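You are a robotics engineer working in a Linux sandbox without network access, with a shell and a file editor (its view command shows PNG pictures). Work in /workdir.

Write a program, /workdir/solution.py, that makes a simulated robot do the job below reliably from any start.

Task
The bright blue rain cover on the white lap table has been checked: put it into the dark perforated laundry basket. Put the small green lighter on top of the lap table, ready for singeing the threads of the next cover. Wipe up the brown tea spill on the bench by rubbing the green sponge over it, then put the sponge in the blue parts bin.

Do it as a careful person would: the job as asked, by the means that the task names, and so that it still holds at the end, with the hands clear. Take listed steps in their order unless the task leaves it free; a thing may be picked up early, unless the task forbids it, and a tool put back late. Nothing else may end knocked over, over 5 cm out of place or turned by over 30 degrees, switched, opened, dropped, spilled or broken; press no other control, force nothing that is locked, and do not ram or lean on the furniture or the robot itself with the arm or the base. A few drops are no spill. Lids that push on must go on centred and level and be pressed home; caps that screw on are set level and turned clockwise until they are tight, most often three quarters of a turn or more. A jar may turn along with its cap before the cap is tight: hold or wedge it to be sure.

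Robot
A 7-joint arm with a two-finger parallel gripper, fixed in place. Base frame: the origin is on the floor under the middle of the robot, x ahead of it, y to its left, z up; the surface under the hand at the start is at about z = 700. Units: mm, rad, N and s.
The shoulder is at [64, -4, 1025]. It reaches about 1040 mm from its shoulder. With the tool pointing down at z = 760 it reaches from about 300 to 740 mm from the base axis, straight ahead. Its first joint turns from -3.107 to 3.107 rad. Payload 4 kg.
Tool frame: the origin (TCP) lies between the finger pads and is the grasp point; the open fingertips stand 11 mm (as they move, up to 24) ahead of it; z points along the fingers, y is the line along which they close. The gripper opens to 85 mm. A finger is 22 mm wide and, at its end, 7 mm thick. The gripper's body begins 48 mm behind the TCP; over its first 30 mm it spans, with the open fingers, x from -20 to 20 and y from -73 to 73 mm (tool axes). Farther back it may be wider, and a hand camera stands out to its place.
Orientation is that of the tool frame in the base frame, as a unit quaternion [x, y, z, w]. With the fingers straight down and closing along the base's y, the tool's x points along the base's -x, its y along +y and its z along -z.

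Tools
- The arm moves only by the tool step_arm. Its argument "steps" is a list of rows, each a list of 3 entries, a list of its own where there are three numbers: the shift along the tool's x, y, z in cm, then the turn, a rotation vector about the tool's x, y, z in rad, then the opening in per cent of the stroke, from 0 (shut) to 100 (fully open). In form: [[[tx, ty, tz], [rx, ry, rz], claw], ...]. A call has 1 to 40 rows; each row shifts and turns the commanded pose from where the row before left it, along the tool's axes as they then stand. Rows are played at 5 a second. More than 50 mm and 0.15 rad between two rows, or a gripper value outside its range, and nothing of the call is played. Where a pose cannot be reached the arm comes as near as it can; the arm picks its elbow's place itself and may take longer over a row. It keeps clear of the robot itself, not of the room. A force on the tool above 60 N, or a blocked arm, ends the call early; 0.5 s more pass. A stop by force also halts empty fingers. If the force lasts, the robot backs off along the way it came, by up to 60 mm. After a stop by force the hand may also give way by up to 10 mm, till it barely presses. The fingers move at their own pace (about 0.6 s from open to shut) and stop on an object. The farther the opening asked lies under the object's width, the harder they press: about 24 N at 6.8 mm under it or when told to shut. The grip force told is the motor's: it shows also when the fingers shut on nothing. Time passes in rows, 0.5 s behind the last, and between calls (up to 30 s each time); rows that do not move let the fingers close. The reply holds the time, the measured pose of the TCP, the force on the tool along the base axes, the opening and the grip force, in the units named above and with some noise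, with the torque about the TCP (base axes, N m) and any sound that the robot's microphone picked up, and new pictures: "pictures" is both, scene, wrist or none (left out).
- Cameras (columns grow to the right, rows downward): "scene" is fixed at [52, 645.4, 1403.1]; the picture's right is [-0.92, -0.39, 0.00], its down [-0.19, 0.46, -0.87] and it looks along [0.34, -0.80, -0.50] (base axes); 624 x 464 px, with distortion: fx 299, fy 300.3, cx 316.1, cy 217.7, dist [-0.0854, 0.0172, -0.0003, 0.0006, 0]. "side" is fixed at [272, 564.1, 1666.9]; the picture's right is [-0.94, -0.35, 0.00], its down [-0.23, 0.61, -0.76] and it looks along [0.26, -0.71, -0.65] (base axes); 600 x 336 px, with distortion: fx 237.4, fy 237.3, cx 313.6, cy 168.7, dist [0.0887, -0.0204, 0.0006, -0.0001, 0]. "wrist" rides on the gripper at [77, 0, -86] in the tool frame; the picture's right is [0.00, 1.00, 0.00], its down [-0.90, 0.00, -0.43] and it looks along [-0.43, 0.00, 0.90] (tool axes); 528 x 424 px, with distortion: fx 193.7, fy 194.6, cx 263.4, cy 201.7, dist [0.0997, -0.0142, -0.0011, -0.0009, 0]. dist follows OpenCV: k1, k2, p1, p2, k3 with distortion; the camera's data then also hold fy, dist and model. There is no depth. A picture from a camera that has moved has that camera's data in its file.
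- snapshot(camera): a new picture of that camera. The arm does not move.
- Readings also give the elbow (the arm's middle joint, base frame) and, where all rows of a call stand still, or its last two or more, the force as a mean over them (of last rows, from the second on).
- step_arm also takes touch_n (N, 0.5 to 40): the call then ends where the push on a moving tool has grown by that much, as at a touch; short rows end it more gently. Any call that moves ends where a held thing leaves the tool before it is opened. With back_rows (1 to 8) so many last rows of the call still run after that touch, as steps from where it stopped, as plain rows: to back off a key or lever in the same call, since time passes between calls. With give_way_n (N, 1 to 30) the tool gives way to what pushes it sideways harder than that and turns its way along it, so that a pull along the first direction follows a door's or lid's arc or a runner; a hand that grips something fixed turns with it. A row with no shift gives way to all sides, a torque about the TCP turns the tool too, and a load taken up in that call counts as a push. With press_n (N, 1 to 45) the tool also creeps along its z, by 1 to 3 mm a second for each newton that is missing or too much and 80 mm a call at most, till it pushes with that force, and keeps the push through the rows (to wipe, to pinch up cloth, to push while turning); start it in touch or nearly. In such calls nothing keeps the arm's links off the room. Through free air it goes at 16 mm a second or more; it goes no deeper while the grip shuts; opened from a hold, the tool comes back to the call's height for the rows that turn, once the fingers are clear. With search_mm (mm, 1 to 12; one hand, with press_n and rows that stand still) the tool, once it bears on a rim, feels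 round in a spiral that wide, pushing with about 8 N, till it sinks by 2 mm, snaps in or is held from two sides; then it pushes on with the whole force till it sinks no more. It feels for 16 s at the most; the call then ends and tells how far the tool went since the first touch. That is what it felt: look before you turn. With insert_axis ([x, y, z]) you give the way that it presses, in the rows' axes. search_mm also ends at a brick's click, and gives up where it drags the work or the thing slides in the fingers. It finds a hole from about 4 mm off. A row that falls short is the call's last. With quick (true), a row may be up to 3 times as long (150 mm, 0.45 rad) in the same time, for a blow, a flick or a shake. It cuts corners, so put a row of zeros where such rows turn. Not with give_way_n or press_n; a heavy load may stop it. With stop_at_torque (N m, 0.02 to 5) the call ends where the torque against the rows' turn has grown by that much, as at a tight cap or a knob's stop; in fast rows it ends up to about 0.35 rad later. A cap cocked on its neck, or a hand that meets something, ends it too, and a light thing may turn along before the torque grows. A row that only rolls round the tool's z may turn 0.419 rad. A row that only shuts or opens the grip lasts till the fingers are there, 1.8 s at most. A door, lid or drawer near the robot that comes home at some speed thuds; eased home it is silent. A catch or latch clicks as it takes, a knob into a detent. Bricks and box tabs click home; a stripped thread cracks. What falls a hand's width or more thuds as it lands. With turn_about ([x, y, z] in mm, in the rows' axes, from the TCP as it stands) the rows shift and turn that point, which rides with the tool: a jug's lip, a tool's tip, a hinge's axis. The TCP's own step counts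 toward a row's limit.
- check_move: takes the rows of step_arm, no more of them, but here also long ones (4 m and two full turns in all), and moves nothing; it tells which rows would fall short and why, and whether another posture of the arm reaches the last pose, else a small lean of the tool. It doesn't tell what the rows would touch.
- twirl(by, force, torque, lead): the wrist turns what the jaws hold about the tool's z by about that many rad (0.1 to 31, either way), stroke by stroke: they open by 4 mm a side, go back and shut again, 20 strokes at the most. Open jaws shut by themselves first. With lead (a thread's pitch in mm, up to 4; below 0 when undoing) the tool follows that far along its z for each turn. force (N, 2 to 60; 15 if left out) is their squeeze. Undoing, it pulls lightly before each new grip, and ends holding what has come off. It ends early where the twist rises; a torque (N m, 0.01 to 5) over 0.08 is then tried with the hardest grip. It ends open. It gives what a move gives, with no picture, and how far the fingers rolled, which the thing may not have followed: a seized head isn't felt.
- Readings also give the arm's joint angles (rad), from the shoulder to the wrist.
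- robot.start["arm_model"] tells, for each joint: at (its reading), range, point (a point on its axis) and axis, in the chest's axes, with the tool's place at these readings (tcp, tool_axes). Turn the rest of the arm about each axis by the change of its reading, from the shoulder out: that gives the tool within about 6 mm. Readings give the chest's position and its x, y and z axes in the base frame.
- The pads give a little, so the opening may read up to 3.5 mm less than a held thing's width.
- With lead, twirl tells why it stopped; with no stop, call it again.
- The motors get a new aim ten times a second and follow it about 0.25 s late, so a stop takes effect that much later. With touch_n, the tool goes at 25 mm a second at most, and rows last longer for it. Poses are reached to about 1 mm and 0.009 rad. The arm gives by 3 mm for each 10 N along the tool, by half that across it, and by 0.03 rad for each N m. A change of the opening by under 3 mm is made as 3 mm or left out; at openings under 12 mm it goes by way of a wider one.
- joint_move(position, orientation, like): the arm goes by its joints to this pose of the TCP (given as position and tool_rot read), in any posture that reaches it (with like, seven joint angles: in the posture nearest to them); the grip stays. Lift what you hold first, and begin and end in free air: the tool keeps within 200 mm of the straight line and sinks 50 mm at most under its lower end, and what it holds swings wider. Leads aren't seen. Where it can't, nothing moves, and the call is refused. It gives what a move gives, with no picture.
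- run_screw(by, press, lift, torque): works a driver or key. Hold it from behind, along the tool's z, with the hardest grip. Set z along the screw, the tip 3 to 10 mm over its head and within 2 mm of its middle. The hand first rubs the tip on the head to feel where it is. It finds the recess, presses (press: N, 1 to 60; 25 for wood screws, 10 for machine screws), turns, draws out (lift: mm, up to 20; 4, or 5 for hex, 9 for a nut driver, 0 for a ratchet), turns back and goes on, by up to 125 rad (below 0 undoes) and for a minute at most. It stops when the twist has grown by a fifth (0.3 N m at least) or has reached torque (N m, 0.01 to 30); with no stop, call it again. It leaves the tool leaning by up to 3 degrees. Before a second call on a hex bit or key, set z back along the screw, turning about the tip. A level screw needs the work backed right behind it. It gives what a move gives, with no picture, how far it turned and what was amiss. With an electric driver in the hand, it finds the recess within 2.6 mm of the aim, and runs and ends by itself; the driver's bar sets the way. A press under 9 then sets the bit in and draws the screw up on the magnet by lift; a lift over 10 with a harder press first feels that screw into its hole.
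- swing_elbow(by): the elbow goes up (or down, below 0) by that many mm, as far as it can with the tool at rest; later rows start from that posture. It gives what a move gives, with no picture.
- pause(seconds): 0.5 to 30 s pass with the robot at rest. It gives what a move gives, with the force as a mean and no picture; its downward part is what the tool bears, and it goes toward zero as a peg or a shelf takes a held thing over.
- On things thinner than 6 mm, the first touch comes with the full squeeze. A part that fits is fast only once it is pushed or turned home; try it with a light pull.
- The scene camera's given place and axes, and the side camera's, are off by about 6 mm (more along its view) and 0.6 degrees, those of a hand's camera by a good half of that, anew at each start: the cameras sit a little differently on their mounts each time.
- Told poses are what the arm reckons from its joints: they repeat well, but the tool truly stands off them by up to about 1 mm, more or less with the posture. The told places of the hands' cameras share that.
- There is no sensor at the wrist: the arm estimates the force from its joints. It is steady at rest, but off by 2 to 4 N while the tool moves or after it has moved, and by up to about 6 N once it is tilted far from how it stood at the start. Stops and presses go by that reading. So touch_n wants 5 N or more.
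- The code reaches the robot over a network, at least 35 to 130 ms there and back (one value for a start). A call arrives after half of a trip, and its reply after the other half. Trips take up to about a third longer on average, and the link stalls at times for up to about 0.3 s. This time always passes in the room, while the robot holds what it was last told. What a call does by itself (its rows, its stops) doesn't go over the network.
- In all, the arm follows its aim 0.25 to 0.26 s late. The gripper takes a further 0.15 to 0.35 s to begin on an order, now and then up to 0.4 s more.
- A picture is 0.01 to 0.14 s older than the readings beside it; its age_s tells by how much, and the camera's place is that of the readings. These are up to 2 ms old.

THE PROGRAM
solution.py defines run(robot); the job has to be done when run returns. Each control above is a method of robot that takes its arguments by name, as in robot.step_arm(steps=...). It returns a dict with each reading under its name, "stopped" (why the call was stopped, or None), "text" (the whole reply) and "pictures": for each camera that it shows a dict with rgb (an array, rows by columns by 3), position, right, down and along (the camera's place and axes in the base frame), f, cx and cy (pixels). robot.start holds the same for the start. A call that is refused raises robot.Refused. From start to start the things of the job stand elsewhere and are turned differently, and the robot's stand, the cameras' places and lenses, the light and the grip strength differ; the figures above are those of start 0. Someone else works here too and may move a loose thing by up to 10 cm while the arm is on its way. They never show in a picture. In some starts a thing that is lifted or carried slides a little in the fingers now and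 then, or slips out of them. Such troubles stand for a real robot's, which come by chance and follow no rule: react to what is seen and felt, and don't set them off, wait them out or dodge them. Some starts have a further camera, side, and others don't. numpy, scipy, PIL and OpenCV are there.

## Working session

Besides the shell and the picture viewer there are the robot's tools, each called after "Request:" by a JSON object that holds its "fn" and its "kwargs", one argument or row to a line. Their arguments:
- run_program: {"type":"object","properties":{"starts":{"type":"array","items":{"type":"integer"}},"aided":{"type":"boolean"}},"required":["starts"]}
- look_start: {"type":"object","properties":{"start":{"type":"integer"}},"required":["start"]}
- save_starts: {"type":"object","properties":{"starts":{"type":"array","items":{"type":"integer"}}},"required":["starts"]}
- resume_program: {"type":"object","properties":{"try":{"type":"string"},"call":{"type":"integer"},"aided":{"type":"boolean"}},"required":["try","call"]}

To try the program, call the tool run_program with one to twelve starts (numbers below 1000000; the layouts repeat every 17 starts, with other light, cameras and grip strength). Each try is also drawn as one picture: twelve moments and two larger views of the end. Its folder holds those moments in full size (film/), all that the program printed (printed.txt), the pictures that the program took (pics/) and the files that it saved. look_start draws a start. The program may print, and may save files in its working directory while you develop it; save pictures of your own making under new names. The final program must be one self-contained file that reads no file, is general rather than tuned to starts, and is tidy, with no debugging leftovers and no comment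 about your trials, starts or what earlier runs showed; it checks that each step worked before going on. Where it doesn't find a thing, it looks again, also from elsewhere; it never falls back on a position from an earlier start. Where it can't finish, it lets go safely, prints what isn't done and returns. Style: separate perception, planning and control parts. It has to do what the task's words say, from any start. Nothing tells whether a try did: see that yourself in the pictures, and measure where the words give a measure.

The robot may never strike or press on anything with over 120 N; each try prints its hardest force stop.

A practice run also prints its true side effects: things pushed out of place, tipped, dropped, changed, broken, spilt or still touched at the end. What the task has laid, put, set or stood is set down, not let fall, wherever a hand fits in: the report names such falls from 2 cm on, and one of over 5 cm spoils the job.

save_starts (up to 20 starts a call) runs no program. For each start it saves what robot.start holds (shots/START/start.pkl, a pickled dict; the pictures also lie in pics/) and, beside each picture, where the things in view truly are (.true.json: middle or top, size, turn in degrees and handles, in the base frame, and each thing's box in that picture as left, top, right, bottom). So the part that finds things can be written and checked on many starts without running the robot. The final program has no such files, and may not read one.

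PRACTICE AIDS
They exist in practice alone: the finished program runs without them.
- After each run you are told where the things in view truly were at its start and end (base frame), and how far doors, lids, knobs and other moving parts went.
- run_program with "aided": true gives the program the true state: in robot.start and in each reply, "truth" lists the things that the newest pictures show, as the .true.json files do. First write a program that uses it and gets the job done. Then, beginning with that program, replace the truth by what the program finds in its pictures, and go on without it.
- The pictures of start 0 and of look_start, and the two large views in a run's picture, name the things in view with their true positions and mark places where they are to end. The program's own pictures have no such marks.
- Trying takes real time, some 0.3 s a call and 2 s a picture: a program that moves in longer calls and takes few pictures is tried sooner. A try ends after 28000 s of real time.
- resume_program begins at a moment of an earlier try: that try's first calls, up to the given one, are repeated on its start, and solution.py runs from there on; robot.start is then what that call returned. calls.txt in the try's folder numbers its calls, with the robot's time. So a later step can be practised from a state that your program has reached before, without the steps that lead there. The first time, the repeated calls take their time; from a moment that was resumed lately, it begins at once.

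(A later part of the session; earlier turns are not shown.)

```bash
cd /workdir && ls && wc -l src/*.py && cat src/p0_head.py
```

```text
__pycache__
a.out
b.out
bak
build.sh
built.py
collect.py
crop.py
data.py
dbg.py
devlib.py
devtail.py
ed.py
fuzz.py
mount.pkl
moved.py
pics
resume_tail.py
rig_tail.py
runs
sheet.py
shots
slides.py
solution.py
src
start0
summ.py
sv.py
t1.py
t10.py
t11.py
t12.py
t13.py
t14.py
t15.py
t16.py
t17.py
t18.py
t19.py
t2.py
t20.py
t21.py
t22.py
t23.py
t24.py
t3.py
t4.py
t5.py
t6.py
t7.py
t8.py
t9.py
under_tail.py
v
vis.py
  132 src/p0_head.py
  579 src/p1_perception.py
  440 src/p2_planning.py
   97 src/p3_control.py
  383 src/p4_job.py
 1631 total
"""Stow the rain cover, lay the lighter on the lap table, wipe the spill, bin the sponge.

Four parts: perception (pictures -> places of things), planning (places -> hand poses and
paths), control (poses -> calls to the robot) and the job, which ties them together.
Lengths are in mm, angles in rad, and everything is in the robot's base frame.
"""
import itertools
from contextlib import suppress
from dataclasses import dataclass, replace
from functools import cached_property

import cv2
import numpy as np
from scipy.ndimage import binary_fill_holes
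from scipy.optimize import least_squares, minimize
from scipy.spatial.transform import Rotation

BENCH = 700.0
UP = np.array([0.0, 0.0, 1.0])

# Length, width and height of the things of the job.
TABLE = (600.0, 400.0, 250.0)
BASKET = (442.0, 422.0, 344.0)
BASKET_FOOT = (308.0, 283.0)
BIN = (235.0, 150.0, 125.0)
BOTTLE = (66.0, 66.0, 195.0)
LIGHTER_HEAD = 13.0
OVERHANG = 130.0        # how far under the lap table's top the hand may go


@dataclass(frozen=True)
class Look:
    """One way in which a small thing can lie, and how it then appears from above."""
    colour: str
    size: tuple
    painted: float      # the upper share of its height that has the colour
    hue: tuple          # in degrees
    likelihood: float = 1.0


@dataclass(frozen=True)
class Kind:
    """A small thing: how to know it and how to hold it."""
    name: str
    looks: tuple
    doubtful: float     # the match below which a blob is not taken for it
    black_head: bool
    opening: float      # the fingers' opening on the way down to it
    squeeze: float      # the opening to ask for, as a share of its width
    tip_gap: float      # the fingertips' height over the floor in a grip
    lean: float         # the lean of the hand that suits its later use
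    skews: tuple = ()   # angles off square from which the closing fingers turn it straight


LIGHTER = Kind("lighter", (Look("leaf_green", (68.0, 24.0, 12.0), 1.0, (103, 120)),
                           Look("leaf_green", (68.0, 12.0, 24.0), 1.0, (103, 120), 0.85)),
               doubtful=0.5, black_head=True, opening=56.0, squeeze=0.0, tip_gap=3.0, lean=0.3,
               skews=(-0.5, -0.25, 0.25, 0.5))
SPONGE = Kind("sponge", (Look("leaf_green", (70.0, 47.0, 26.0), 0.35, (120, 140)),
                         Look("bin_blue", (70.0, 47.0, 26.0), 0.7, (190, 240), 0.85)),
              doubtful=0.62, black_head=False, opening=71.0, squeeze=0.56, tip_gap=9.0, lean=0.0)


class Setback(Exception):
    """A step went wrong in a way that a fresh look and another go may mend."""


def heading(angle):
    return np.array([np.cos(angle), np.sin(angle), 0.0])


def turn(axis, angle):
    return Rotation.from_rotvec(np.asarray(axis, float) * angle).as_matrix()


def distance(a, b):
    return float(np.linalg.norm(np.subtract(a, b)))


def wrap(angle, period=2 * np.pi):
    return (angle + period / 2) % period - period / 2


def fingertip_reach(opening):
    """How far the fingertips stand ahead of the TCP at this opening."""
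    return float(np.interp(opening, [0, 24, 45, 65, 85], [24.0, 23.5, 21.5, 17.5, 11.0]))


@dataclass
class Pose:
    """The place of the TCP, and the tool's axes as columns."""
    at: np.ndarray
    axes: np.ndarray

    def to_base(self, points):
        return np.asarray(points, float) @ self.axes.T + self.at

    def raised(self, height):
        return Pose(self.at + height * UP, self.axes)

    def turn_to(self, other):
        """The rotation vector, in this pose's axes, that leads to the other's axes."""
        return Rotation.from_matrix(self.axes.T @ other.axes).as_rotvec()


def pose_of(reading):
    return Pose(np.array(reading["position"], float), Rotation.from_quat(reading["tool_rot"]).as_matrix())


@dataclass
class Thing:
    """An upright box: the middle of its foot, the heading of its length, and its size."""
    foot: np.ndarray
    yaw: float
    size: tuple
    match: float = 1.0

    @property
    def top(self):
        return self.foot[2] + self.size[2]

    def to_base(self, points):
        return np.asarray(points, float) @ turn(UP, self.yaw).T + self.foot

    def to_own(self, points):
        return (np.asarray(points, float) - self.foot) @ turn(UP, self.yaw)

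    def inset(self, points):
        """How far the points lie inside the footprint (below zero outside it)."""
        own = np.abs(self.to_own(points)[..., :2])
        return (np.array(self.size[:2]) / 2 - own).min(axis=-1)
```

```bash
cd /workdir && cat src/p4_job.py
```

```text
# ======================================================================================
# The job
# ======================================================================================

class Job:
    """The four steps, each checked by a look and tried afresh when it has not worked."""

    TRIES = 6
    WIPE_FORCE = 6.0
    PINCH_OPENING = 60.0

    def __init__(self, robot):
        self.arm, self.planner = Arm(robot), Planner(robot.start)
        self.room = self.planner.room
        self.troubles = (Setback, robot.Refused)
        self.mount = np.zeros(6)
        self.overview = []
        self.load = None
        self.spill_place = None
        self.spill = None

    def run(self):
        steps = [("look round", self.look_round),
                 ("put the rain cover into the laundry basket", self.stow_cover),
                 ("put the lighter on the lap table", self.lay_lighter),
                 ("wipe up the tea spill", self.wipe_spill),
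                 ("put the sponge in the parts bin", self.bin_sponge)]
        undone = []
        for name, step in steps:
            if (undone and not self.overview) or not self.persist(name, step):
                undone.append(name)
        self.withdraw()
        print("Not done: " + "; ".join(undone) if undone else "The job is done.")

    def persist(self, name, step):
        for attempt in range(self.TRIES):
            try:
                if attempt and step != self.look_round:
                    self.recover(attempt)
                step(attempt)
                return True
            except self.troubles as trouble:
                print(f"Could not {name} at try {attempt + 1}: {trouble}")
        self.let_go()
        return False

    # ---- Moving and looking

    def go(self, pose):
        self.arm.follow(self.planner.route(self.arm.pose, pose, self.arm.opening, self.load))

    def rise(self, height):
        if height > 0:
            self.arm.follow(self.planner.column(self.arm.pose, height)[1:])

    def lower(self, pose, tolerance):
        """Go straight down to a pose by touch; tells how far above it the hand came to rest."""
        path = self.planner.column(pose, max(self.arm.pose.at[2] - pose.at[2], 0))[::-1]
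        return self.arm.feel(path, tolerance)

    def look(self):
        held = self.load.thing.size[0] if isinstance(self.load, Grip) else 50.0 * bool(self.load)
        view = View(self.arm.picture(), self.arm.pose, self.arm.opening, held)
        view.remount(self.mount)
        if isinstance(self.load, Dangle):
            view.overlook(view.bright_blue)
        return view

    def look_from(self, poses):
        views = []
        for pose in poses:
            self.go(pose)
            views.append(self.look())
        return views

    def look_at(self, target, span, aside=50):
        """Two views of a place from so far off, beginning on the side where the hand is."""
        poses = self.planner.vantages(target, span, aside, self.arm.opening, self.load)
        return self.look_from(sorted(poses, key=lambda pose: distance(pose.at, self.arm.pose.at)))

    def swing_to(self, pose):
        """Go to a high pose by the joints, which keeps the elbow up all the way."""
        with suppress(Setback):
            self.rise(Planner.SURVEY_HEIGHT - 5 - self.arm.pose.at[2])
        if self.arm.pose.at[2] < Planner.SURVEY_HEIGHT - 60:
            raise Setback("the hand is too low to swing round")
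        self.arm.reposture(pose, self.planner.linkage.posture(pose)[0])

    def untwist(self):
        if self.arm.twisted:
            self.swing_to(self.planner.neutral())

    def survey(self, attempt):
        """Views of the whole bench."""
        views = []
        for pose in self.planner.survey(again=attempt % 2):
            self.swing_to(pose)
            if self.arm.asked < Arm.STROKE - 3:
                self.arm.grip(Arm.STROKE)
            views.append(self.look())
        return views

    def look_round(self, attempt):
        """Learn how the hand camera is mounted, and map the room."""
        views = self.survey(attempt)
        self.mount = mount_error(views)
        for view in views:
            view.remount(self.mount)
        self.map_room(views)
        if attempt < 2 and not (self.room.table and self.room.basket and self.room.bin):
            raise Setback("the lap table, the basket or the bin is not in sight")

    def map_room(self, views):
        room = self.room
        room.table = find_table(views) or room.table
        room.basket = find_basket(views) or room.basket
        room.bin = find_bin(views) or room.bin
        room.bottle = find_bottle(views, room.open_bench) or room.bottle
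        spill = find_spill(views, room.open_bench)
        self.spill_place = self.spill_place if spill is None else spill.mean(axis=0)
        self.overview = views

    def needed(self, thing, name):
        if thing is None:
            raise Setback(f"the {name} is not in sight")
        return thing

    # ---- Holding, recovering and letting go

    def holding(self):
        """Whether the load is felt, or, if it is too soft to be felt for sure, seen."""
        return self.arm.squeezing or (bool(self.load.soft_colours) and between_fingers(
            self.look(), self.arm.pose, self.load.soft_colours))

    def check_hold(self):
        if not self.holding():
            raise Setback("the hand is empty")

    def release(self, opening):
        self.arm.grip(opening)
        self.load = None

    def recover(self, attempt):
        """Get clear; unless the hand still has its load, look at everything again."""
        with suppress(Setback):
            self.rise(max(BENCH + 180 - self.arm.pose.at[2], 30))
        if self.load and not self.holding():
            self.load = None
        if self.load:
            self.untwist()
        else:
            self.map_room(self.survey(attempt))

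    def let_go(self):
        """Set down what the hand holds where it was taken from, or else where the hand is."""
        if not self.load:
            return
        home, opening = self.load.pose, self.arm.opening + 30
        with suppress(*self.troubles):
            self.go(self.planner.hover(home, self.load.length if isinstance(self.load, Dangle) else 60))
        with suppress(*self.troubles):
            here = self.arm.pose
            self.lower(here.raised(BENCH + 15 - here.at[2]), 0)
        with suppress(*self.troubles):
            self.release(opening)
            self.rise(80)
        self.load = None

    def withdraw(self):
        with suppress(*self.troubles):
            self.go(self.planner.neutral())

    # ---- The cover

    def cover_in_basket(self, views):
        basket = self.room.basket
        inside = locate_cover(views, lambda at: basket.inset(at) > 30 and BENCH < at[2] < basket.top - 40)
        return inside is not None and not cover_on_rim(views, basket)

    def find_cover(self):
        """The cover and the places it may be at: on the lap table, or where it has fallen."""
        table = self.needed(self.room.table, "lap table")
        cloth = find_cloth(self.overview, grid_round(table.foot, 400, table.top + 15, 5), self.room.over_table)
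        if cloth and cloth.depth.max() > 22:
            return cloth, self.room.over_table

        def within_reach(points):
            return self.planner.linkage.radius(points) < 950

        rough = self.needed(locate_cover(self.overview, lambda at: within_reach(at) and at[2] > BENCH - 20), "cover")
        views = self.look_at(rough, 360)
        near = self.needed(locate_cover(views, lambda at: distance(at, rough) < 150), "cover")
        level = BENCH + 15 if near[2] < BENCH + 80 else near[2] - 15
        return self.needed(find_cloth(views, grid_round(near, 220, level, 4), within_reach), "cover"), within_reach

    def take_cover(self, attempt):
        cloth, allowed = self.find_cover()
        self.arm.grip(self.PINCH_OPENING)
        for _ in range(4):
            grid = grid_round(cloth.middle, 300, cloth.middle[2], 4)
            cloth = self.needed(find_cloth(self.look_at(cloth.middle, 320, 40), grid, allowed), "cover")
            pinch = self.planner.pinch(cloth, self.PINCH_OPENING, attempt)
            self.go(self.planner.hover(pinch, 70))
            if cloth_is_there(self.look(), cloth):
                self.lower(pinch, 14)
                if cloth_is_there(self.look(), cloth):
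                    break
                self.rise(70)
        else:
            raise Setback("the cover does not stay in one place")
        self.rise(3)
        self.arm.grip(0)
        self.load = Dangle(pinch, np.linalg.norm(cloth.points - pinch.at, axis=1).max() + 25)
        self.rise(self.load.length + 30)
        self.check_hold()

    def stow_cover(self, attempt):
        basket = self.needed(self.room.basket, "basket")
        if attempt and not self.load and self.cover_in_basket(self.look_into_basket()):
            return
        if not self.load:
            self.take_cover(attempt)
        for _ in range(3):
            drop = self.planner.into_basket(self.PINCH_OPENING)
            self.go(self.planner.hover(drop, basket.top + self.load.length + 35 - drop.at[2]))
            self.check_hold()
            seen = self.needed(find_basket([self.look()]), "basket")
            if distance(seen.foot, basket.foot) < 25:
                break
            basket = self.room.basket = seen
        way_in = self.planner.column(drop, self.arm.pose.at[2] - drop.at[2])[::-1]
        self.arm.follow([pose for pose in way_in if pose.at[2] > basket.top + 30], 20)
        if self.lower(drop, 10) > 70:
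            raise Setback("something is in the way into the basket")
        self.release(self.PINCH_OPENING)
        self.rise(basket.top + 80 - self.arm.pose.at[2])
        if not self.cover_in_basket(self.look_into_basket()):
            raise Setback("the cover is not seen inside the basket")

    def look_into_basket(self):
        basket = self.room.basket
        return self.look_at(basket.foot + 0.4 * basket.size[2] * UP, 460, 60)

    # ---- The lighter and the sponge

    def find(self, kind):
        """Where the overview has a small thing: on the bench, or else on the lap table."""
        box = find_box(self.overview, kind, BENCH, self.room.open_bench)
        if not box and self.room.table:
            box = find_box(self.overview, kind, self.room.table.top, self.room.over_table)
        return self.needed(box, kind.name)

    def find_again(self, kind, box):
        """Where a small thing is now: as seen from here or, if that leaves doubt, from farther off."""
        def near(foot):
            return distance(foot, box.foot) < 160

        seen = find_box([self.look()], kind, box.foot[2], near)
        if not seen or distance(seen.foot, box.foot) > 25:
            seen = find_box(self.look_at(box.foot, 320), kind, box.foot[2], near)
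        return self.needed(seen, kind.name)

    def take(self, kind, box):
        """Close in on a small thing, looking again on the way, then grip and lift it."""
        self.arm.grip(kind.opening)
        height = 140
        for _ in range(8):
            grasp = self.planner.grasp(box, kind, self.arm.pose)
            self.go(self.planner.hover(grasp, height))
            seen = self.find_again(kind, box)
            drift = distance(seen.foot, box.foot) + 30 * abs(wrap(seen.yaw - box.yaw, np.pi))
            box = seen
            if height < 140 and drift < 6:
                grasp = self.planner.grasp(box, kind, self.arm.pose)
                self.go(grasp.raised(box.size[2] + 15))
                if self.lower(grasp, 3) < 4 and box_is_there(self.look(), box, kind):
                    break
                self.rise(50)
            height = 55 if drift < 40 else 140
        else:
            raise Setback(f"the {kind.name} does not stay in one place")
        self.arm.grip(kind.squeeze * box.size[1])
        square = np.arctan2(-grasp.axes[0, 1], grasp.axes[1, 1])
        self.load = Grip(self.arm.pose, replace(box, yaw=square), kind, self.arm.opening)
        if not self.holding() or self.arm.opening > box.size[1] + 14:
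            self.release(kind.opening)
            raise Setback(f"the fingers did not close on the {kind.name}")
        self.rise(45)
        self.check_hold()

    def set_down(self, pose, opening):
        """Lower the load till it bears on what is under it, and only then let go."""
        self.check_hold()
        self.touch_down(pose)
        self.release(opening)

    def touch_down(self, pose):
        if self.lower(pose.raised(-12), 22) > 34:
            raise Setback("something is in the way down")

    def lighter_on_table(self, views):
        table = self.room.table = refit_table(views, self.room.table)
        return green_within(views, table, table.top + 8, 100)

    def lay_lighter(self, attempt):
        self.needed(self.room.table, "lap table")
        if attempt and not self.load and self.lighter_on_table(self.look_at_table()):
            return
        if not self.load:
            self.take(LIGHTER, self.find(LIGHTER))
        place = self.planner.onto_table(self.load)
        self.go(self.planner.hover(place, 40))
        self.set_down(place, self.load.opening + 24)
        self.rise(70)
        if not self.lighter_on_table(self.look_at_table()):
            raise Setback("the lighter is not seen on the middle of the lap table")

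    def look_at_table(self):
        return self.look_at(self.room.table.foot + TABLE[2] * UP, 340)

    def take_sponge(self):
        box = self.find(SPONGE)
        self.untwist()
        if self.room.bin:
            self.look_at_bin()
        self.take(SPONGE, box)

    def look_at_bin(self):
        """Map the bin and the bottle beside it afresh; gives the bin if it was seen."""
        room = self.room
        views = self.look_at(room.bin.foot + 60 * UP, 400, 130 if self.load else 60)
        seen = find_bin(views, room.bin)
        room.bin = seen or room.bin
        room.bottle = if_moved(room.bottle, find_bottle(views, room.open_bench))
        return seen

    def wipe_spill(self, attempt):
        place = self.needed(self.spill_place, "spill")
        if not self.load:
            self.take_sponge()
        if self.spill is None:
            views = self.look_at(place, 280)
            self.spill = self.needed(find_spill(views, lambda at: distance(at, place) < 40), "spill")
        path = self.planner.wipe(self.load, self.spill, attempt)
        self.go(self.planner.hover(path[0], 25))
        self.check_hold()
        force = max(self.arm.push + self.WIPE_FORCE, 3.0)
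        self.touch_down(path[0])
        self.arm.rub(path[1:], force)
        self.rise(30)
        left, share_seen = spill_left(self.look_at(self.spill.mean(axis=0), 220), self.spill)
        if len(left) > 12:
            self.spill = np.vstack([self.spill, left])
            raise Setback("some tea is left")
        if share_seen < 0.9:
            raise Setback("the wiped place is not in sight")

    def sponge_in_bin(self):
        parts_bin = self.room.bin
        return green_within(self.look_at(parts_bin.foot, 380, 25), parts_bin, BENCH + 25, 0)

    def bin_sponge(self, attempt):
        self.needed(self.room.bin, "parts bin")
        if attempt and not self.load and self.sponge_in_bin():
            return
        if not self.load:
            self.take_sponge()
        opening = self.load.thing.size[1] + 10
        self.needed(self.look_at_bin(), "parts bin")
        place = self.planner.into_bin(self.load, opening)
        self.go(self.planner.hover(place, BIN[2] + 25))
        if bin_has_moved(self.look(), self.room.bin):
            raise Setback("the parts bin has been moved")
        self.set_down(place, opening)
        self.rise(BIN[2] + 40)
        if not self.sponge_in_bin():
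            raise Setback("the sponge is not seen in the parts bin")


def run(robot):
    Job(robot).run()
```

```bash
cd /workdir && cat src/p2_planning.py src/p3_control.py
```

```text
# ======================================================================================
# Planning
# ======================================================================================

def hand_axes(yaw, lean=0.0, toward=None):
    """Fingers down with the camera on the side of `yaw`, then leant to point `toward`."""
    down = np.column_stack([heading(yaw), -heading(yaw + np.pi / 2), -UP])
    return leaning(lean, yaw if toward is None else toward) @ down


def leaning(lean, toward):
    return turn(heading(toward - np.pi / 2), lean)


def hand_spheres(opening):
    """Rows of x, y, z and radius in the tool frame: the fingers, and the rest of the hand."""
    half, tip = opening / 2, fingertip_reach(opening)
    finger = [(7, half + 4, tip - 4, 4), (-7, half + 4, tip - 4, 4), (5, half + 6, tip - 18, 7),
              (-5, half + 6, tip - 18, 7)]
    linkage = [(0, half + 13, tip - 40, 14), (0, half / 2 + 33, -52, 20), (0, half / 2 + 28, -82, 20),
               (0, 18, -70, 22), (-45, 14, -90, 9), (-45, 14, -112, 9)]
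    cameras = [(73, 8, -98, 9), (84, 8, -93, 9), (90, 8, -106, 9), (79, 8, -111, 9), (52, 3, -110, 12),
               (60, 22, -150, 24)]
    wrist = [(0, 0, -112, 39), (0, 0, -150, 42), (0, 0, -190, 45), (0, 0, -230, 45), (0, 0, -270, 47)]

    def mirrored(rows):
        return np.vstack([rows, np.array(rows) * [1, -1, 1, 1]])

    return mirrored(finger), np.vstack([mirrored(linkage + cameras), wrist])


def outline_distance(own, half, radius):
    """The signed level distance from a rectangle with rounded corners."""
    beyond = np.abs(own[:, :2]) - half + radius
    return np.linalg.norm(np.maximum(beyond, 0), axis=1) + np.minimum(beyond.max(axis=1), 0) - radius


def block_distance(thing, points, radius):
    own, half = thing.to_own(points), np.array(thing.size) / 2
    level, upright = outline_distance(own, half[:2], radius), np.abs(own[:, 2] - half[2]) - half[2]
    return np.hypot(np.maximum(level, 0), np.maximum(upright, 0)) + np.minimum(np.maximum(level, upright), 0)


def table_distance(table, points):
    """The distance from the lap table's top, its legs, and whatever may lie deep under it."""
    length, width, height = table.size
    parts = [([0, 0, height - 25], (length, width, 25)), ([0, 0, 0], (length, width - 2 * OVERHANG, height))]
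    parts += [([side * (length / 2 - 50), 0, 0], (100, width, height)) for side in (1, -1)]
    return np.min([block_distance(Thing(table.to_base(foot), table.yaw, size), points, 40)
                   for foot, size in parts], axis=0)


def tub_distance(thing, points, foot, wall, radius):
    """The distance from the walls of an open container that narrows toward its foot."""
    own = thing.to_own(points)
    height = np.clip(own[:, 2:] / thing.size[2], 0, 1)
    half = (foot + height * np.subtract(thing.size[:2], foot) - wall) / 2
    above = np.maximum(own[:, 2] - thing.size[2] + wall / 2, 0)
    return np.hypot(outline_distance(own, half, radius), above) - wall / 2


@dataclass
class Room:
    """The standing things that the hand has to keep clear of."""
    table: Thing = None
    basket: Thing = None
    bin: Thing = None
    bottle: Thing = None

    def floor_distance(self, points):
        gaps = points[:, 2] - BENCH
        return np.minimum(gaps, table_distance(self.table, points)) if self.table else gaps

    def wall_distance(self, points):
        gaps = [np.full(len(points), np.inf)]
        if self.basket:
            gaps.append(tub_distance(self.basket, points, BASKET_FOOT, 26, 40))
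        if self.bin:
            gaps.append(tub_distance(self.bin, points, (BIN[0] - 20, BIN[1] - 8), 6, 0))
        if self.bottle:
            gaps.append(block_distance(self.bottle, points, BOTTLE[0] / 2))
        return np.min(gaps, axis=0)

    def over_table(self, points):
        return self.table.inset(points) > 0

    def open_bench(self, point):
        """Whether a point lies over a part of the bench that nothing stands on."""
        covered = any(thing and thing.inset(point) > overhang
                      for thing, overhang in ((self.table, OVERHANG - 30), (self.basket, 20), (self.bin, 0)))
        return 120 < point[0] < 800 and not covered


class Linkage:
    """The arm as two links from the shoulder to the wrist, with the elbow up."""

    ROLL_LIMIT = 2.3

    def __init__(self, start):
        model = start["arm_model"]
        places = np.array([*model["point"], model["tcp"]]) @ np.array(start["chest axes"])
        places += start["chest position"]
        self.shoulder = np.array([places[0, 0], places[0, 1], places[1, 2]])
        self.upper, self.fore, self.hand = (distance(places[i], places[i + 2]) for i in (1, 3, 5))
        folded = model["range"][3][1]
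        self.nearest = abs(self.upper + self.fore * np.exp(1j * folded)) + 4
        self.farthest = self.upper + self.fore - 12
        self.bend_limit = model["range"][5][1] - 0.06

    def bearing(self, point):
        return float(np.arctan2(point[1] - self.shoulder[1], point[0] - self.shoulder[0]))

    def radius(self, points):
        return np.linalg.norm((points - self.shoulder)[..., :2], axis=-1)

    def wrist(self, pose):
        return pose.at - self.hand * pose.axes[:, 2]

    def posture(self, pose):
        """The joint angles and the elbow's place that come nearest to a pose."""
        wrist = self.wrist(pose)
        bearing, span = self.bearing(wrist), distance(wrist, self.shoulder)
        cosine = (span ** 2 - self.upper ** 2 - self.fore ** 2) / (2 * self.upper * self.fore)
        fold = np.arccos(np.clip(cosine, -1, 1))
        pitch = (np.arccos((wrist[2] - self.shoulder[2]) / span)
                 - np.angle(self.upper + self.fore * np.exp(1j * fold)))
        elbow = self.shoulder + self.upper * (np.sin(pitch) * heading(bearing) + np.cos(pitch) * UP)
        bend = np.arccos((wrist - elbow) @ pose.axes[:, 2] / distance(wrist, elbow))
        roll = wrap(np.arctan2(pose.axes[1, 0], pose.axes[0, 0]) - bearing)
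        return np.array([bearing, pitch, 0.0, fold, 0.0, bend, roll]), elbow

    def slack(self, pose):
        """How well a pose is within reach, in mm or hundredths of a rad; below zero it is not."""
        angles, _ = self.posture(pose)
        span = distance(self.wrist(pose), self.shoulder)
        return min(span - self.nearest, self.farthest - span,
                   100 * (self.bend_limit - angles[5]), 100 * (self.ROLL_LIMIT - abs(angles[6])))

    def within_reach(self, pose):
        """The pose, shifted in or out and leant outward as far as the arm's length and wrist demand."""
        bearing, lean = self.bearing(pose.at), 0.0
        for _ in range(5):
            axes = leaning(lean, bearing) @ pose.axes
            wrist = self.wrist(Pose(pose.at, axes))
            radius, rise = self.radius(wrist), wrist[2] - self.shoulder[2]
            least, most = (np.sqrt(max(span ** 2 - rise ** 2, 0))
                           for span in (self.nearest + 1, self.farthest - 1))
            eased = Pose(pose.at + (np.clip(radius, least, most) - radius) * heading(self.bearing(wrist)), axes)
            excess = self.posture(eased)[0][5] - self.bend_limit
            if excess < 0:
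                break
            lean += excess + 0.01
        return eased

    def swing(self, start, goal):
        """Poses from one to the other, on a curve round the robot and without a full roll."""
        def polar(pose):
            wrist = self.wrist(pose)
            bearing = self.bearing(wrist)
            twist = Pose(wrist, hand_axes(bearing)).turn_to(pose)
            return np.array([bearing, self.radius(wrist), wrist[2], *twist])

        def pose_at(bearing, radius, height, *twist):
            axes = hand_axes(bearing) @ turn(twist, 1.0)
            wrist = self.shoulder * [1, 1, 0] + radius * heading(bearing) + height * UP
            return self.within_reach(Pose(wrist + self.hand * axes[:, 2], axes))

        first, last = polar(start), polar(goal)
        count = 1 + int(max(distance(start.at, goal.at) / 27, np.abs(last - first)[[0, 3, 4, 5]].max() / 0.1))
        return [pose_at(*values) for values in np.linspace(first, last, count + 1)[1:-1]] + [goal]


@dataclass
class Grip:
    """How a thing is held: the pose in which it was taken, and where it then lay."""
    pose: Pose
    thing: Thing
    kind: Kind
    opening: float

    @property
    def soft_colours(self):
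        return [look.colour for look in self.kind.looks if self.kind.squeeze]

    @property
    def yaw(self):
        """The heading of the thing's end that is on the camera's side."""
        ahead = heading(self.thing.yaw) @ self.pose.axes[:, 0] > 0
        return self.thing.yaw + (0 if ahead else np.pi)

    def carrying(self, foot, rotation):
        """The pose that has the thing's foot at this place, turned by this rotation."""
        return Pose(foot + rotation @ (self.pose.at - self.thing.foot), rotation @ self.pose.axes)

    def spheres(self, pose):
        """The held thing as spheres in the base frame, with the hand at this pose."""
        length, width, height = self.thing.size
        radius = min(width, height) / 2
        own = slab(length - 2 * radius, width - 2 * radius, radius, height - radius)
        in_hand = (self.thing.to_base(own) - self.pose.at) @ self.pose.axes
        return np.column_stack([pose.to_base(in_hand), np.full(len(own), radius)])


@dataclass
class Dangle:
    """The cover as it hangs from a pinch: the pose in which it was taken, and its length."""
    pose: Pose
    length: float
    soft_colours = ("bright_blue",)

    def spheres(self, pose):
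        middles = pose.at + 30 * pose.axes[:, 2] * [1, 1, 0] - np.outer([70, self.length - 55], UP)
        return np.column_stack([middles, [55.0, 55.0]])


class Planner:
    """Chooses hand poses and paths that are within reach and clear of the room."""

    SURVEY_HEIGHT = 1180.0

    def __init__(self, start):
        self.linkage, self.room = Linkage(start), Room()
        hand = pose_of(start)
        self.camera = (start["pictures"]["wrist"]["position"] - hand.at) @ hand.axes

    def clearance(self, poses, opening, load=None, landing=False):
        """The least gap between robot and room; when landing, fingers and load may touch a floor."""
        fingers, body = hand_spheres(opening)
        hard, soft = [], []
        for pose in poses:
            forearm = np.linspace(self.linkage.wrist(pose), self.linkage.posture(pose)[1], 6)
            hard += [np.column_stack([pose.to_base(body[:, :3]), body[:, 3]]),
                     np.column_stack([forearm, np.full(6, 52.0)])]
            soft += [np.column_stack([pose.to_base(fingers[:, :3]), fingers[:, 3]])]
            soft += [load.spheres(pose)] if load else []
        everything = np.vstack(hard + soft)
        aloft = np.vstack(hard) if landing else everything
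        return min((self.room.wall_distance(everything[:, :3]) - everything[:, 3]).min(),
                   (self.room.floor_distance(aloft[:, :3]) - aloft[:, 3]).min())

    def way_out(self, pose):
        """The level shift that takes a low hand, and what it may hold, out from under the lap table."""
        table = self.room.table
        if not table or pose.at[2] > table.top - 50:
            return np.zeros(3)
        spheres = np.vstack([hand_spheres(60)[1], [0, 0, 15, 60]])
        middles = pose.to_base(spheres[:, :3])
        depth = (table.inset(middles) + spheres[:, 3])[middles[:, 2] < table.top].max()
        side = np.sign(table.to_own(pose.at)[1])
        return max(depth + 18, 0) * side * heading(table.yaw + np.pi / 2)

    def column(self, pose, height):
        """Poses from this one up by a height, as straight as the arm and the lap table allow."""
        steps = np.linspace(0, height, 2 + int(abs(height) / 30))[1:]
        way_out, off_floor = self.way_out(pose), max(BENCH + 55 - pose.at[2], 0)
        shifts = [step * UP + np.clip((step - off_floor) / 20, 0, 1) * way_out for step in steps]
        return [pose] + [self.linkage.within_reach(Pose(pose.at + shift, pose.axes)) for shift in shifts]

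    def hover(self, pose, height):
        return self.column(pose, height)[-1]

    def route(self, start, goal, opening, load=None):
        """A path to the goal: direct if there is one, else by way of an easy pose near the robot."""
        with suppress(Setback):
            return self.arch(start, goal, opening, load)
        easy = self.outward(400, self.linkage.bearing(goal.at), BENCH + 330, 0.1)
        return self.arch(start, easy, opening, load) + self.arch(easy, goal, opening, load)

    def arch(self, start, goal, opening, load):
        """The lowest path up, across and down that keeps well clear of everything."""
        wanted = min(self.clearance([start, goal], opening, load), 30) - 2
        low, high = sorted([start.at[2], goal.at[2]])
        paths = []
        for level in [low, high] + list(high + np.array([40, 80, 130, 190, 260, 340, 420])):
            up, down = (self.column(pose, max(level - pose.at[2], 0)) for pose in (start, goal))
            across = self.linkage.swing(up[-1], down[-1])
            path = up[1:] + across + down[::-1][1:]
            if min(self.linkage.slack(pose) for pose in across) < -6:
                continue
            near = distance(up[-1].at[:2], down[-1].at[:2]) < 40 and np.linalg.norm(start.turn_to(goal)) < 0.3
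            margin = min(self.clearance(path, opening, load) - wanted,
                         self.clearance(across, opening, load) - (wanted if near else 30))
            if margin >= 0:
                return path
            paths.append((margin, path))
        margin, path = max(paths, key=lambda entry: entry[0], default=(-np.inf, None))
        if margin < -22 or margin + wanted < 0 < wanted:
            raise Setback("no clear way for the hand")
        return path

    def best(self, options, opening, roomy, load=None, rise=160):
        """Of (pose, cost) options to land at, the one best in reach, clearance and cost."""
        ranked = []
        for pose, cost in options:
            slack = self.linkage.slack(pose)
            if slack >= 0:
                roll = self.linkage.posture(pose)[0][6]
                ranked.append((cost + 1.5 * roll ** 2 + 0.3 * max(15 - slack, 0), pose))
        choice, least = None, np.inf
        for cost, pose in sorted(ranked, key=lambda entry: entry[0]):
            if cost >= least:
                break
            gap = self.clearance(self.column(pose, rise), opening, load, landing=True)
            cost += 2 * max(roomy - gap, 0)
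            if gap > 2 and cost < least:
                choice, least = pose, cost
        if choice is None:
            raise Setback("no room for the hand")
        return choice

    def outward(self, radius, bearing, height, lean):
        at = self.linkage.shoulder * [1, 1, 0] + radius * heading(bearing) + height * UP
        return Pose(at, hand_axes(bearing, lean))

    def neutral(self):
        return self.outward(330, 0.0, self.SURVEY_HEIGHT, 0.15)

    def survey(self, again):
        """High poses that show the bench near the robot, and then all that stands farther out."""
        shift = 1.0 if again else 0.0
        near = [Pose(np.array([x, y - 110 * shift, self.SURVEY_HEIGHT]), hand_axes(0.0, 0.15))
                for x, y in [(300, 420), (390, 30), (310, -360)]]
        far = [self.outward(540, bearing + 0.2 * shift, self.SURVEY_HEIGHT + 60, 0.8)
               for bearing in (-0.8, -0.38, 0.05, 0.48)]
        return near + far

    def vantages(self, target, span, aside, opening, load):
        """Two poses, side by side, that show a point past the hand; a load stays over the bench."""
        bearing = self.linkage.bearing(target)
        sight = np.array([0.0 if load else -0.12, 0.0, 1.0])
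        options = []
        for lean, roll, farther in itertools.product(
                np.arange(-0.4, 1.0, 0.05), (0, -0.7, 0.7, -1.4, 1.4), (0, 60, 140)):
            axes = hand_axes(bearing + roll, lean, bearing)
            poses = [Pose(target - axes @ ((span + farther) * sight + self.camera + [0, side * aside, 0]), axes)
                     for side in (-1, 1)]
            if min(self.linkage.slack(pose) for pose in poses) > 0:
                lines = np.vstack([np.linspace(pose.to_base(self.camera), target, 30)[:-4] for pose in poses])
                blocked = min(self.room.floor_distance(lines).min(), self.room.wall_distance(lines).min()) < 10
                overhang = max(target[0] - 75 - min(pose.at[0] for pose in poses), 0) if load else 0
                options.append((40 * abs(lean - 0.1) + 8 * abs(roll) + farther / 6 + overhang / 3 + 80 * blocked,
                                poses))
        for _, poses in sorted(options, key=lambda option: option[0]):
            if self.clearance(poses, opening, load) > 32:
                return poses
        raise Setback("no place to look from")

    def grasp(self, box, kind, current):
        """A pose that takes a box across its width, with the fingertips just off the floor."""
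        tips = np.array([(x, y * width / 2, fingertip_reach(width)) for x in (-11, 11) for y in (-1, 1)
                         for width in (box.size[1] * max(kind.squeeze, 0.6), kind.opening)])
        twists = [(list_, 0) for list_ in (0, -0.1, 0.1, -0.2, 0.2)] + [(0, skew) for skew in kind.skews]
        options = []
        for yaw, lean, (list_, skew), shift in itertools.product(
                (box.yaw, box.yaw + np.pi), np.arange(-0.4, 1.01, 0.1), twists, (0, -9, 9, -16, 16, -22)):
            axes = leaning(list_, yaw + np.pi / 2) @ hand_axes(yaw + skew, lean)
            middle = box.foot + shift * heading(yaw) - 16 * axes[:, 2] * [1, 1, 0]
            pose = Pose(middle + (kind.tip_gap - (tips @ axes[2]).min()) * UP, axes)
            cost = (25 * abs(lean - kind.lean) + 70 * abs(list_) + 45 * abs(skew) + 0.6 * abs(shift)
                    + np.linalg.norm(self.way_out(pose)) / 10 + 2 * np.linalg.norm(current.turn_to(pose)))
            options.append((pose, cost))
        return self.best(options, kind.opening, roomy=14)

    def pinch(self, cloth, opening, attempt):
        """A pose that pinches a cloth well inside its edge; each attempt tries another spot."""
        bearing = self.linkage.bearing(cloth.middle)
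        wish = cloth.middle - min(0.45 * cloth.depth.max(), 45) * heading(bearing + 1.3 * attempt)
        inner = cloth.points[cloth.depth > 0.4 * cloth.depth.max()]
        spots = inner[np.argsort(np.linalg.norm(inner - wish, axis=1))[[0, len(inner) // 8, len(inner) // 3]]]
        options = [(Pose(spot, hand_axes(bearing + yaw, lean, bearing)),
                    distance(spot, wish) / 4 + 30 * abs(lean - 0.5) + 5 * abs(yaw))
                   for spot in spots for lean in np.arange(0, 0.91, 0.05) for yaw in (0, -0.7, 0.7, -1.4, 1.4)]
        return self.best(options, opening, roomy=10)

    def into_basket(self, opening):
        """A pose low in the basket, as near to its middle as the arm can get."""
        basket = self.room.basket
        bearing = self.linkage.bearing(basket.foot)
        options = []
        for back, aside, height, lean in itertools.product(
                range(0, 101, 12), (0, -15, 15, -35, 35), (135, 150, 165), np.arange(0.2, 0.81, 0.05)):
            at = basket.foot - back * heading(bearing) + aside * heading(bearing + np.pi / 2) + height * UP
            options.append((Pose(at, hand_axes(bearing, lean)),
                            np.hypot(back, aside) / 6 + (height - 135) / 2 + 10 * lean))
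        return self.best(options, opening, roomy=35, rise=320)

    def onto_table(self, grip):
        """A pose that sets the held thing down near the middle of the lap table."""
        table = self.room.table
        options = []
        for along, across in itertools.product((0, -60, 60, -120, 120), (0, -25, 25, -50, 50, -75, 75)):
            foot = table.to_base([along, across, TABLE[2]])
            bearing = self.linkage.bearing(foot)
            for yaw, tip in itertools.product(np.arange(-2.0, 2.1, 0.4), np.arange(0, 0.41, 0.05)):
                rotation = leaning(tip, bearing) @ turn(UP, bearing + yaw - grip.yaw)
                options.append((grip.carrying(foot + 0.45 * tip * grip.thing.size[0] * UP, rotation),
                                abs(along) / 12 + abs(across) / 8 + 120 * tip))
        return self.best(options, grip.opening + 24, roomy=15, rise=40)

    def into_bin(self, grip, opening):
        """A pose that sets the held thing on the floor of the parts bin."""
        parts_bin = self.room.bin
        options = []
        for quarter, along, ahead, tip, list_ in itertools.product(
                range(4), (0, -20, 20), range(-12, 29, 5), np.arange(-0.3, 0.31, 0.05), (0, -0.12, 0.12)):
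            yaw = parts_bin.yaw + quarter * np.pi / 2
            rotation = leaning(list_, yaw + np.pi / 2) @ leaning(tip, yaw) @ turn(UP, yaw - grip.yaw)
            foot = parts_bin.to_base([along, 0, 3 + 0.4 * np.hypot(tip, list_) * grip.thing.size[0]])
            options.append((grip.carrying(foot + ahead * heading(yaw), rotation),
                            abs(along) / 8 + abs(ahead) / 10 + 30 * abs(tip) + 50 * abs(list_)))
        return self.best(options, opening, roomy=14, load=grip)

    def wipe(self, grip, spill, attempt):
        """Poses that rub the held sponge to and fro over the whole spill, lane by lane."""
        length, width, _ = grip.thing.size
        middle = spill.mean(axis=0)
        bearing = self.linkage.bearing(middle)
        plans = []
        for roll, tip in itertools.product(np.arange(-2.0, 2.1, 0.4), (0, 0.05, 0.1, 0.15, 0.2)):
            area = Thing(middle, bearing + roll, grip.thing.size)
            rotation = leaning(tip, bearing + np.pi) @ turn(UP, area.yaw - grip.yaw)
            own = area.to_own(spill)
            low, high = own.min(axis=0), own.max(axis=0)
            spread = max((high[0] - low[0] - length) / 2 + 16, 6)
            lanes = (low[0] + high[0]) / 2 + np.linspace(-spread, spread, 2 + int(spread / 20))
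            ends = [low[1] - width / 2 - 14, high[1] + width / 2 + 14]
            path = []
            for lane in [*lanes, lanes.mean(), lanes.mean()]:
                path += [grip.carrying(area.to_base([lane, end, 0]), rotation) for end in ends]
                ends.reverse()
            slack = min(self.linkage.slack(pose) for pose in path)
            gap = self.clearance(path + [path[0].raised(60), path[-1].raised(60)], grip.opening, grip, True)
            if slack > 0 and gap > 3:
                cost = 100 * tip + 3 * abs(roll - 0.8 * attempt) + 2 * max(20 - gap, 0) + max(6 - slack, 0)
                plans.append((cost, path))
        if not plans:
            raise Setback("no room to wipe")
        return min(plans, key=lambda plan: plan[0])[1]


# ======================================================================================
# Control
# ======================================================================================

class Arm:
    """Turns poses into calls to the robot, and keeps its newest reading."""

    STROKE = 85.0
    TOUCH = 6.0

    def __init__(self, robot):
        self.robot, self.reading = robot, robot.start
        self.asked = min(self.opening, self.STROKE)

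    @property
    def pose(self):
        return pose_of(self.reading)

    @property
    def opening(self):
        return float(self.reading["gripper_width"])

    @property
    def squeezing(self):
        """Whether the fingers press on something other than each other."""
        return self.opening > 0.7 and self.reading["gripper_force"] > 1.5

    @property
    def twisted(self):
        """Whether the elbow has swung far aside, or the wrist has flipped over."""
        angles = np.abs(self.reading["joint angles"])
        return angles[2] > 1.0 or angles[4] > 1.6

    def row(self, shift=(0, 0, 0), twist=(0, 0, 0)):
        return [[float(x) / 10 for x in shift], [float(x) for x in twist], 100 * self.asked / self.STROKE]

    def rows(self, path, step):
        rows, here = [], self.pose
        for pose in path:
            shift, twist = pose.at - here.at, here.turn_to(pose)
            count = int(np.ceil(max(np.linalg.norm(shift) / step, np.linalg.norm(twist) / 0.14) - 1e-3))
            for i in range(count):
                axes = here.axes @ turn(twist, i / count)
                rows.append(self.row(shift @ axes / count, twist / count))
            here = pose
        return rows

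    def play(self, rows, **options):
        """Play rows; tells whether they ended at a touch, and raises at any other stop."""
        for first in range(0, len(rows), 40):
            self.reading = self.robot.step_arm(steps=rows[first:first + 40], **options)
            stop = self.reading["stopped"]
            if stop and "as much as was asked" in stop:
                return True
            if stop:
                raise Setback(stop.split(";")[0])
        return False

    def follow(self, path, step=36):
        self.play(self.rows(path, step))
        if distance(self.pose.at, path[-1].at) > 12 or np.linalg.norm(self.pose.turn_to(path[-1])) > 0.1:
            raise Setback("the arm fell short of a pose")

    def feel(self, path, tolerance):
        """Creep along a path till something is touched; tells how far its end was still off."""
        for _ in range(4):
            before = self.pose.at
            left = [pose for pose in path[:-1] if pose.at[2] < before[2] - 1] + path[-1:]
            touched = self.play(self.rows(left, 20), touch_n=self.TOUCH)
            remaining = distance(self.pose.at, path[-1].at)
            if not touched or remaining < tolerance or distance(self.pose.at, before) < 6:
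                break
        return remaining

    @property
    def push(self):
        """The force that the tool reads against its fingers' direction."""
        return float(-np.array(self.reading["force"]) @ self.pose.axes[:, 2])

    def rub(self, path, force):
        """Follow a level path at the present height, pressing down all the way."""
        height = self.pose.at[2]
        self.play(self.rows([pose.raised(height - pose.at[2]) for pose in path], 12), press_n=force)

    def grip(self, opening):
        self.asked = float(np.clip(opening, 0, self.STROKE))
        self.play([self.row()] * 3)

    def reposture(self, pose, angles):
        self.reading = self.robot.joint_move(
            position=pose.at.tolist(), orientation=Rotation.from_matrix(pose.axes).as_quat().tolist(),
            like=angles.tolist())

    def picture(self):
        return self.robot.snapshot(camera="wrist")["pictures"]["wrist"]
```

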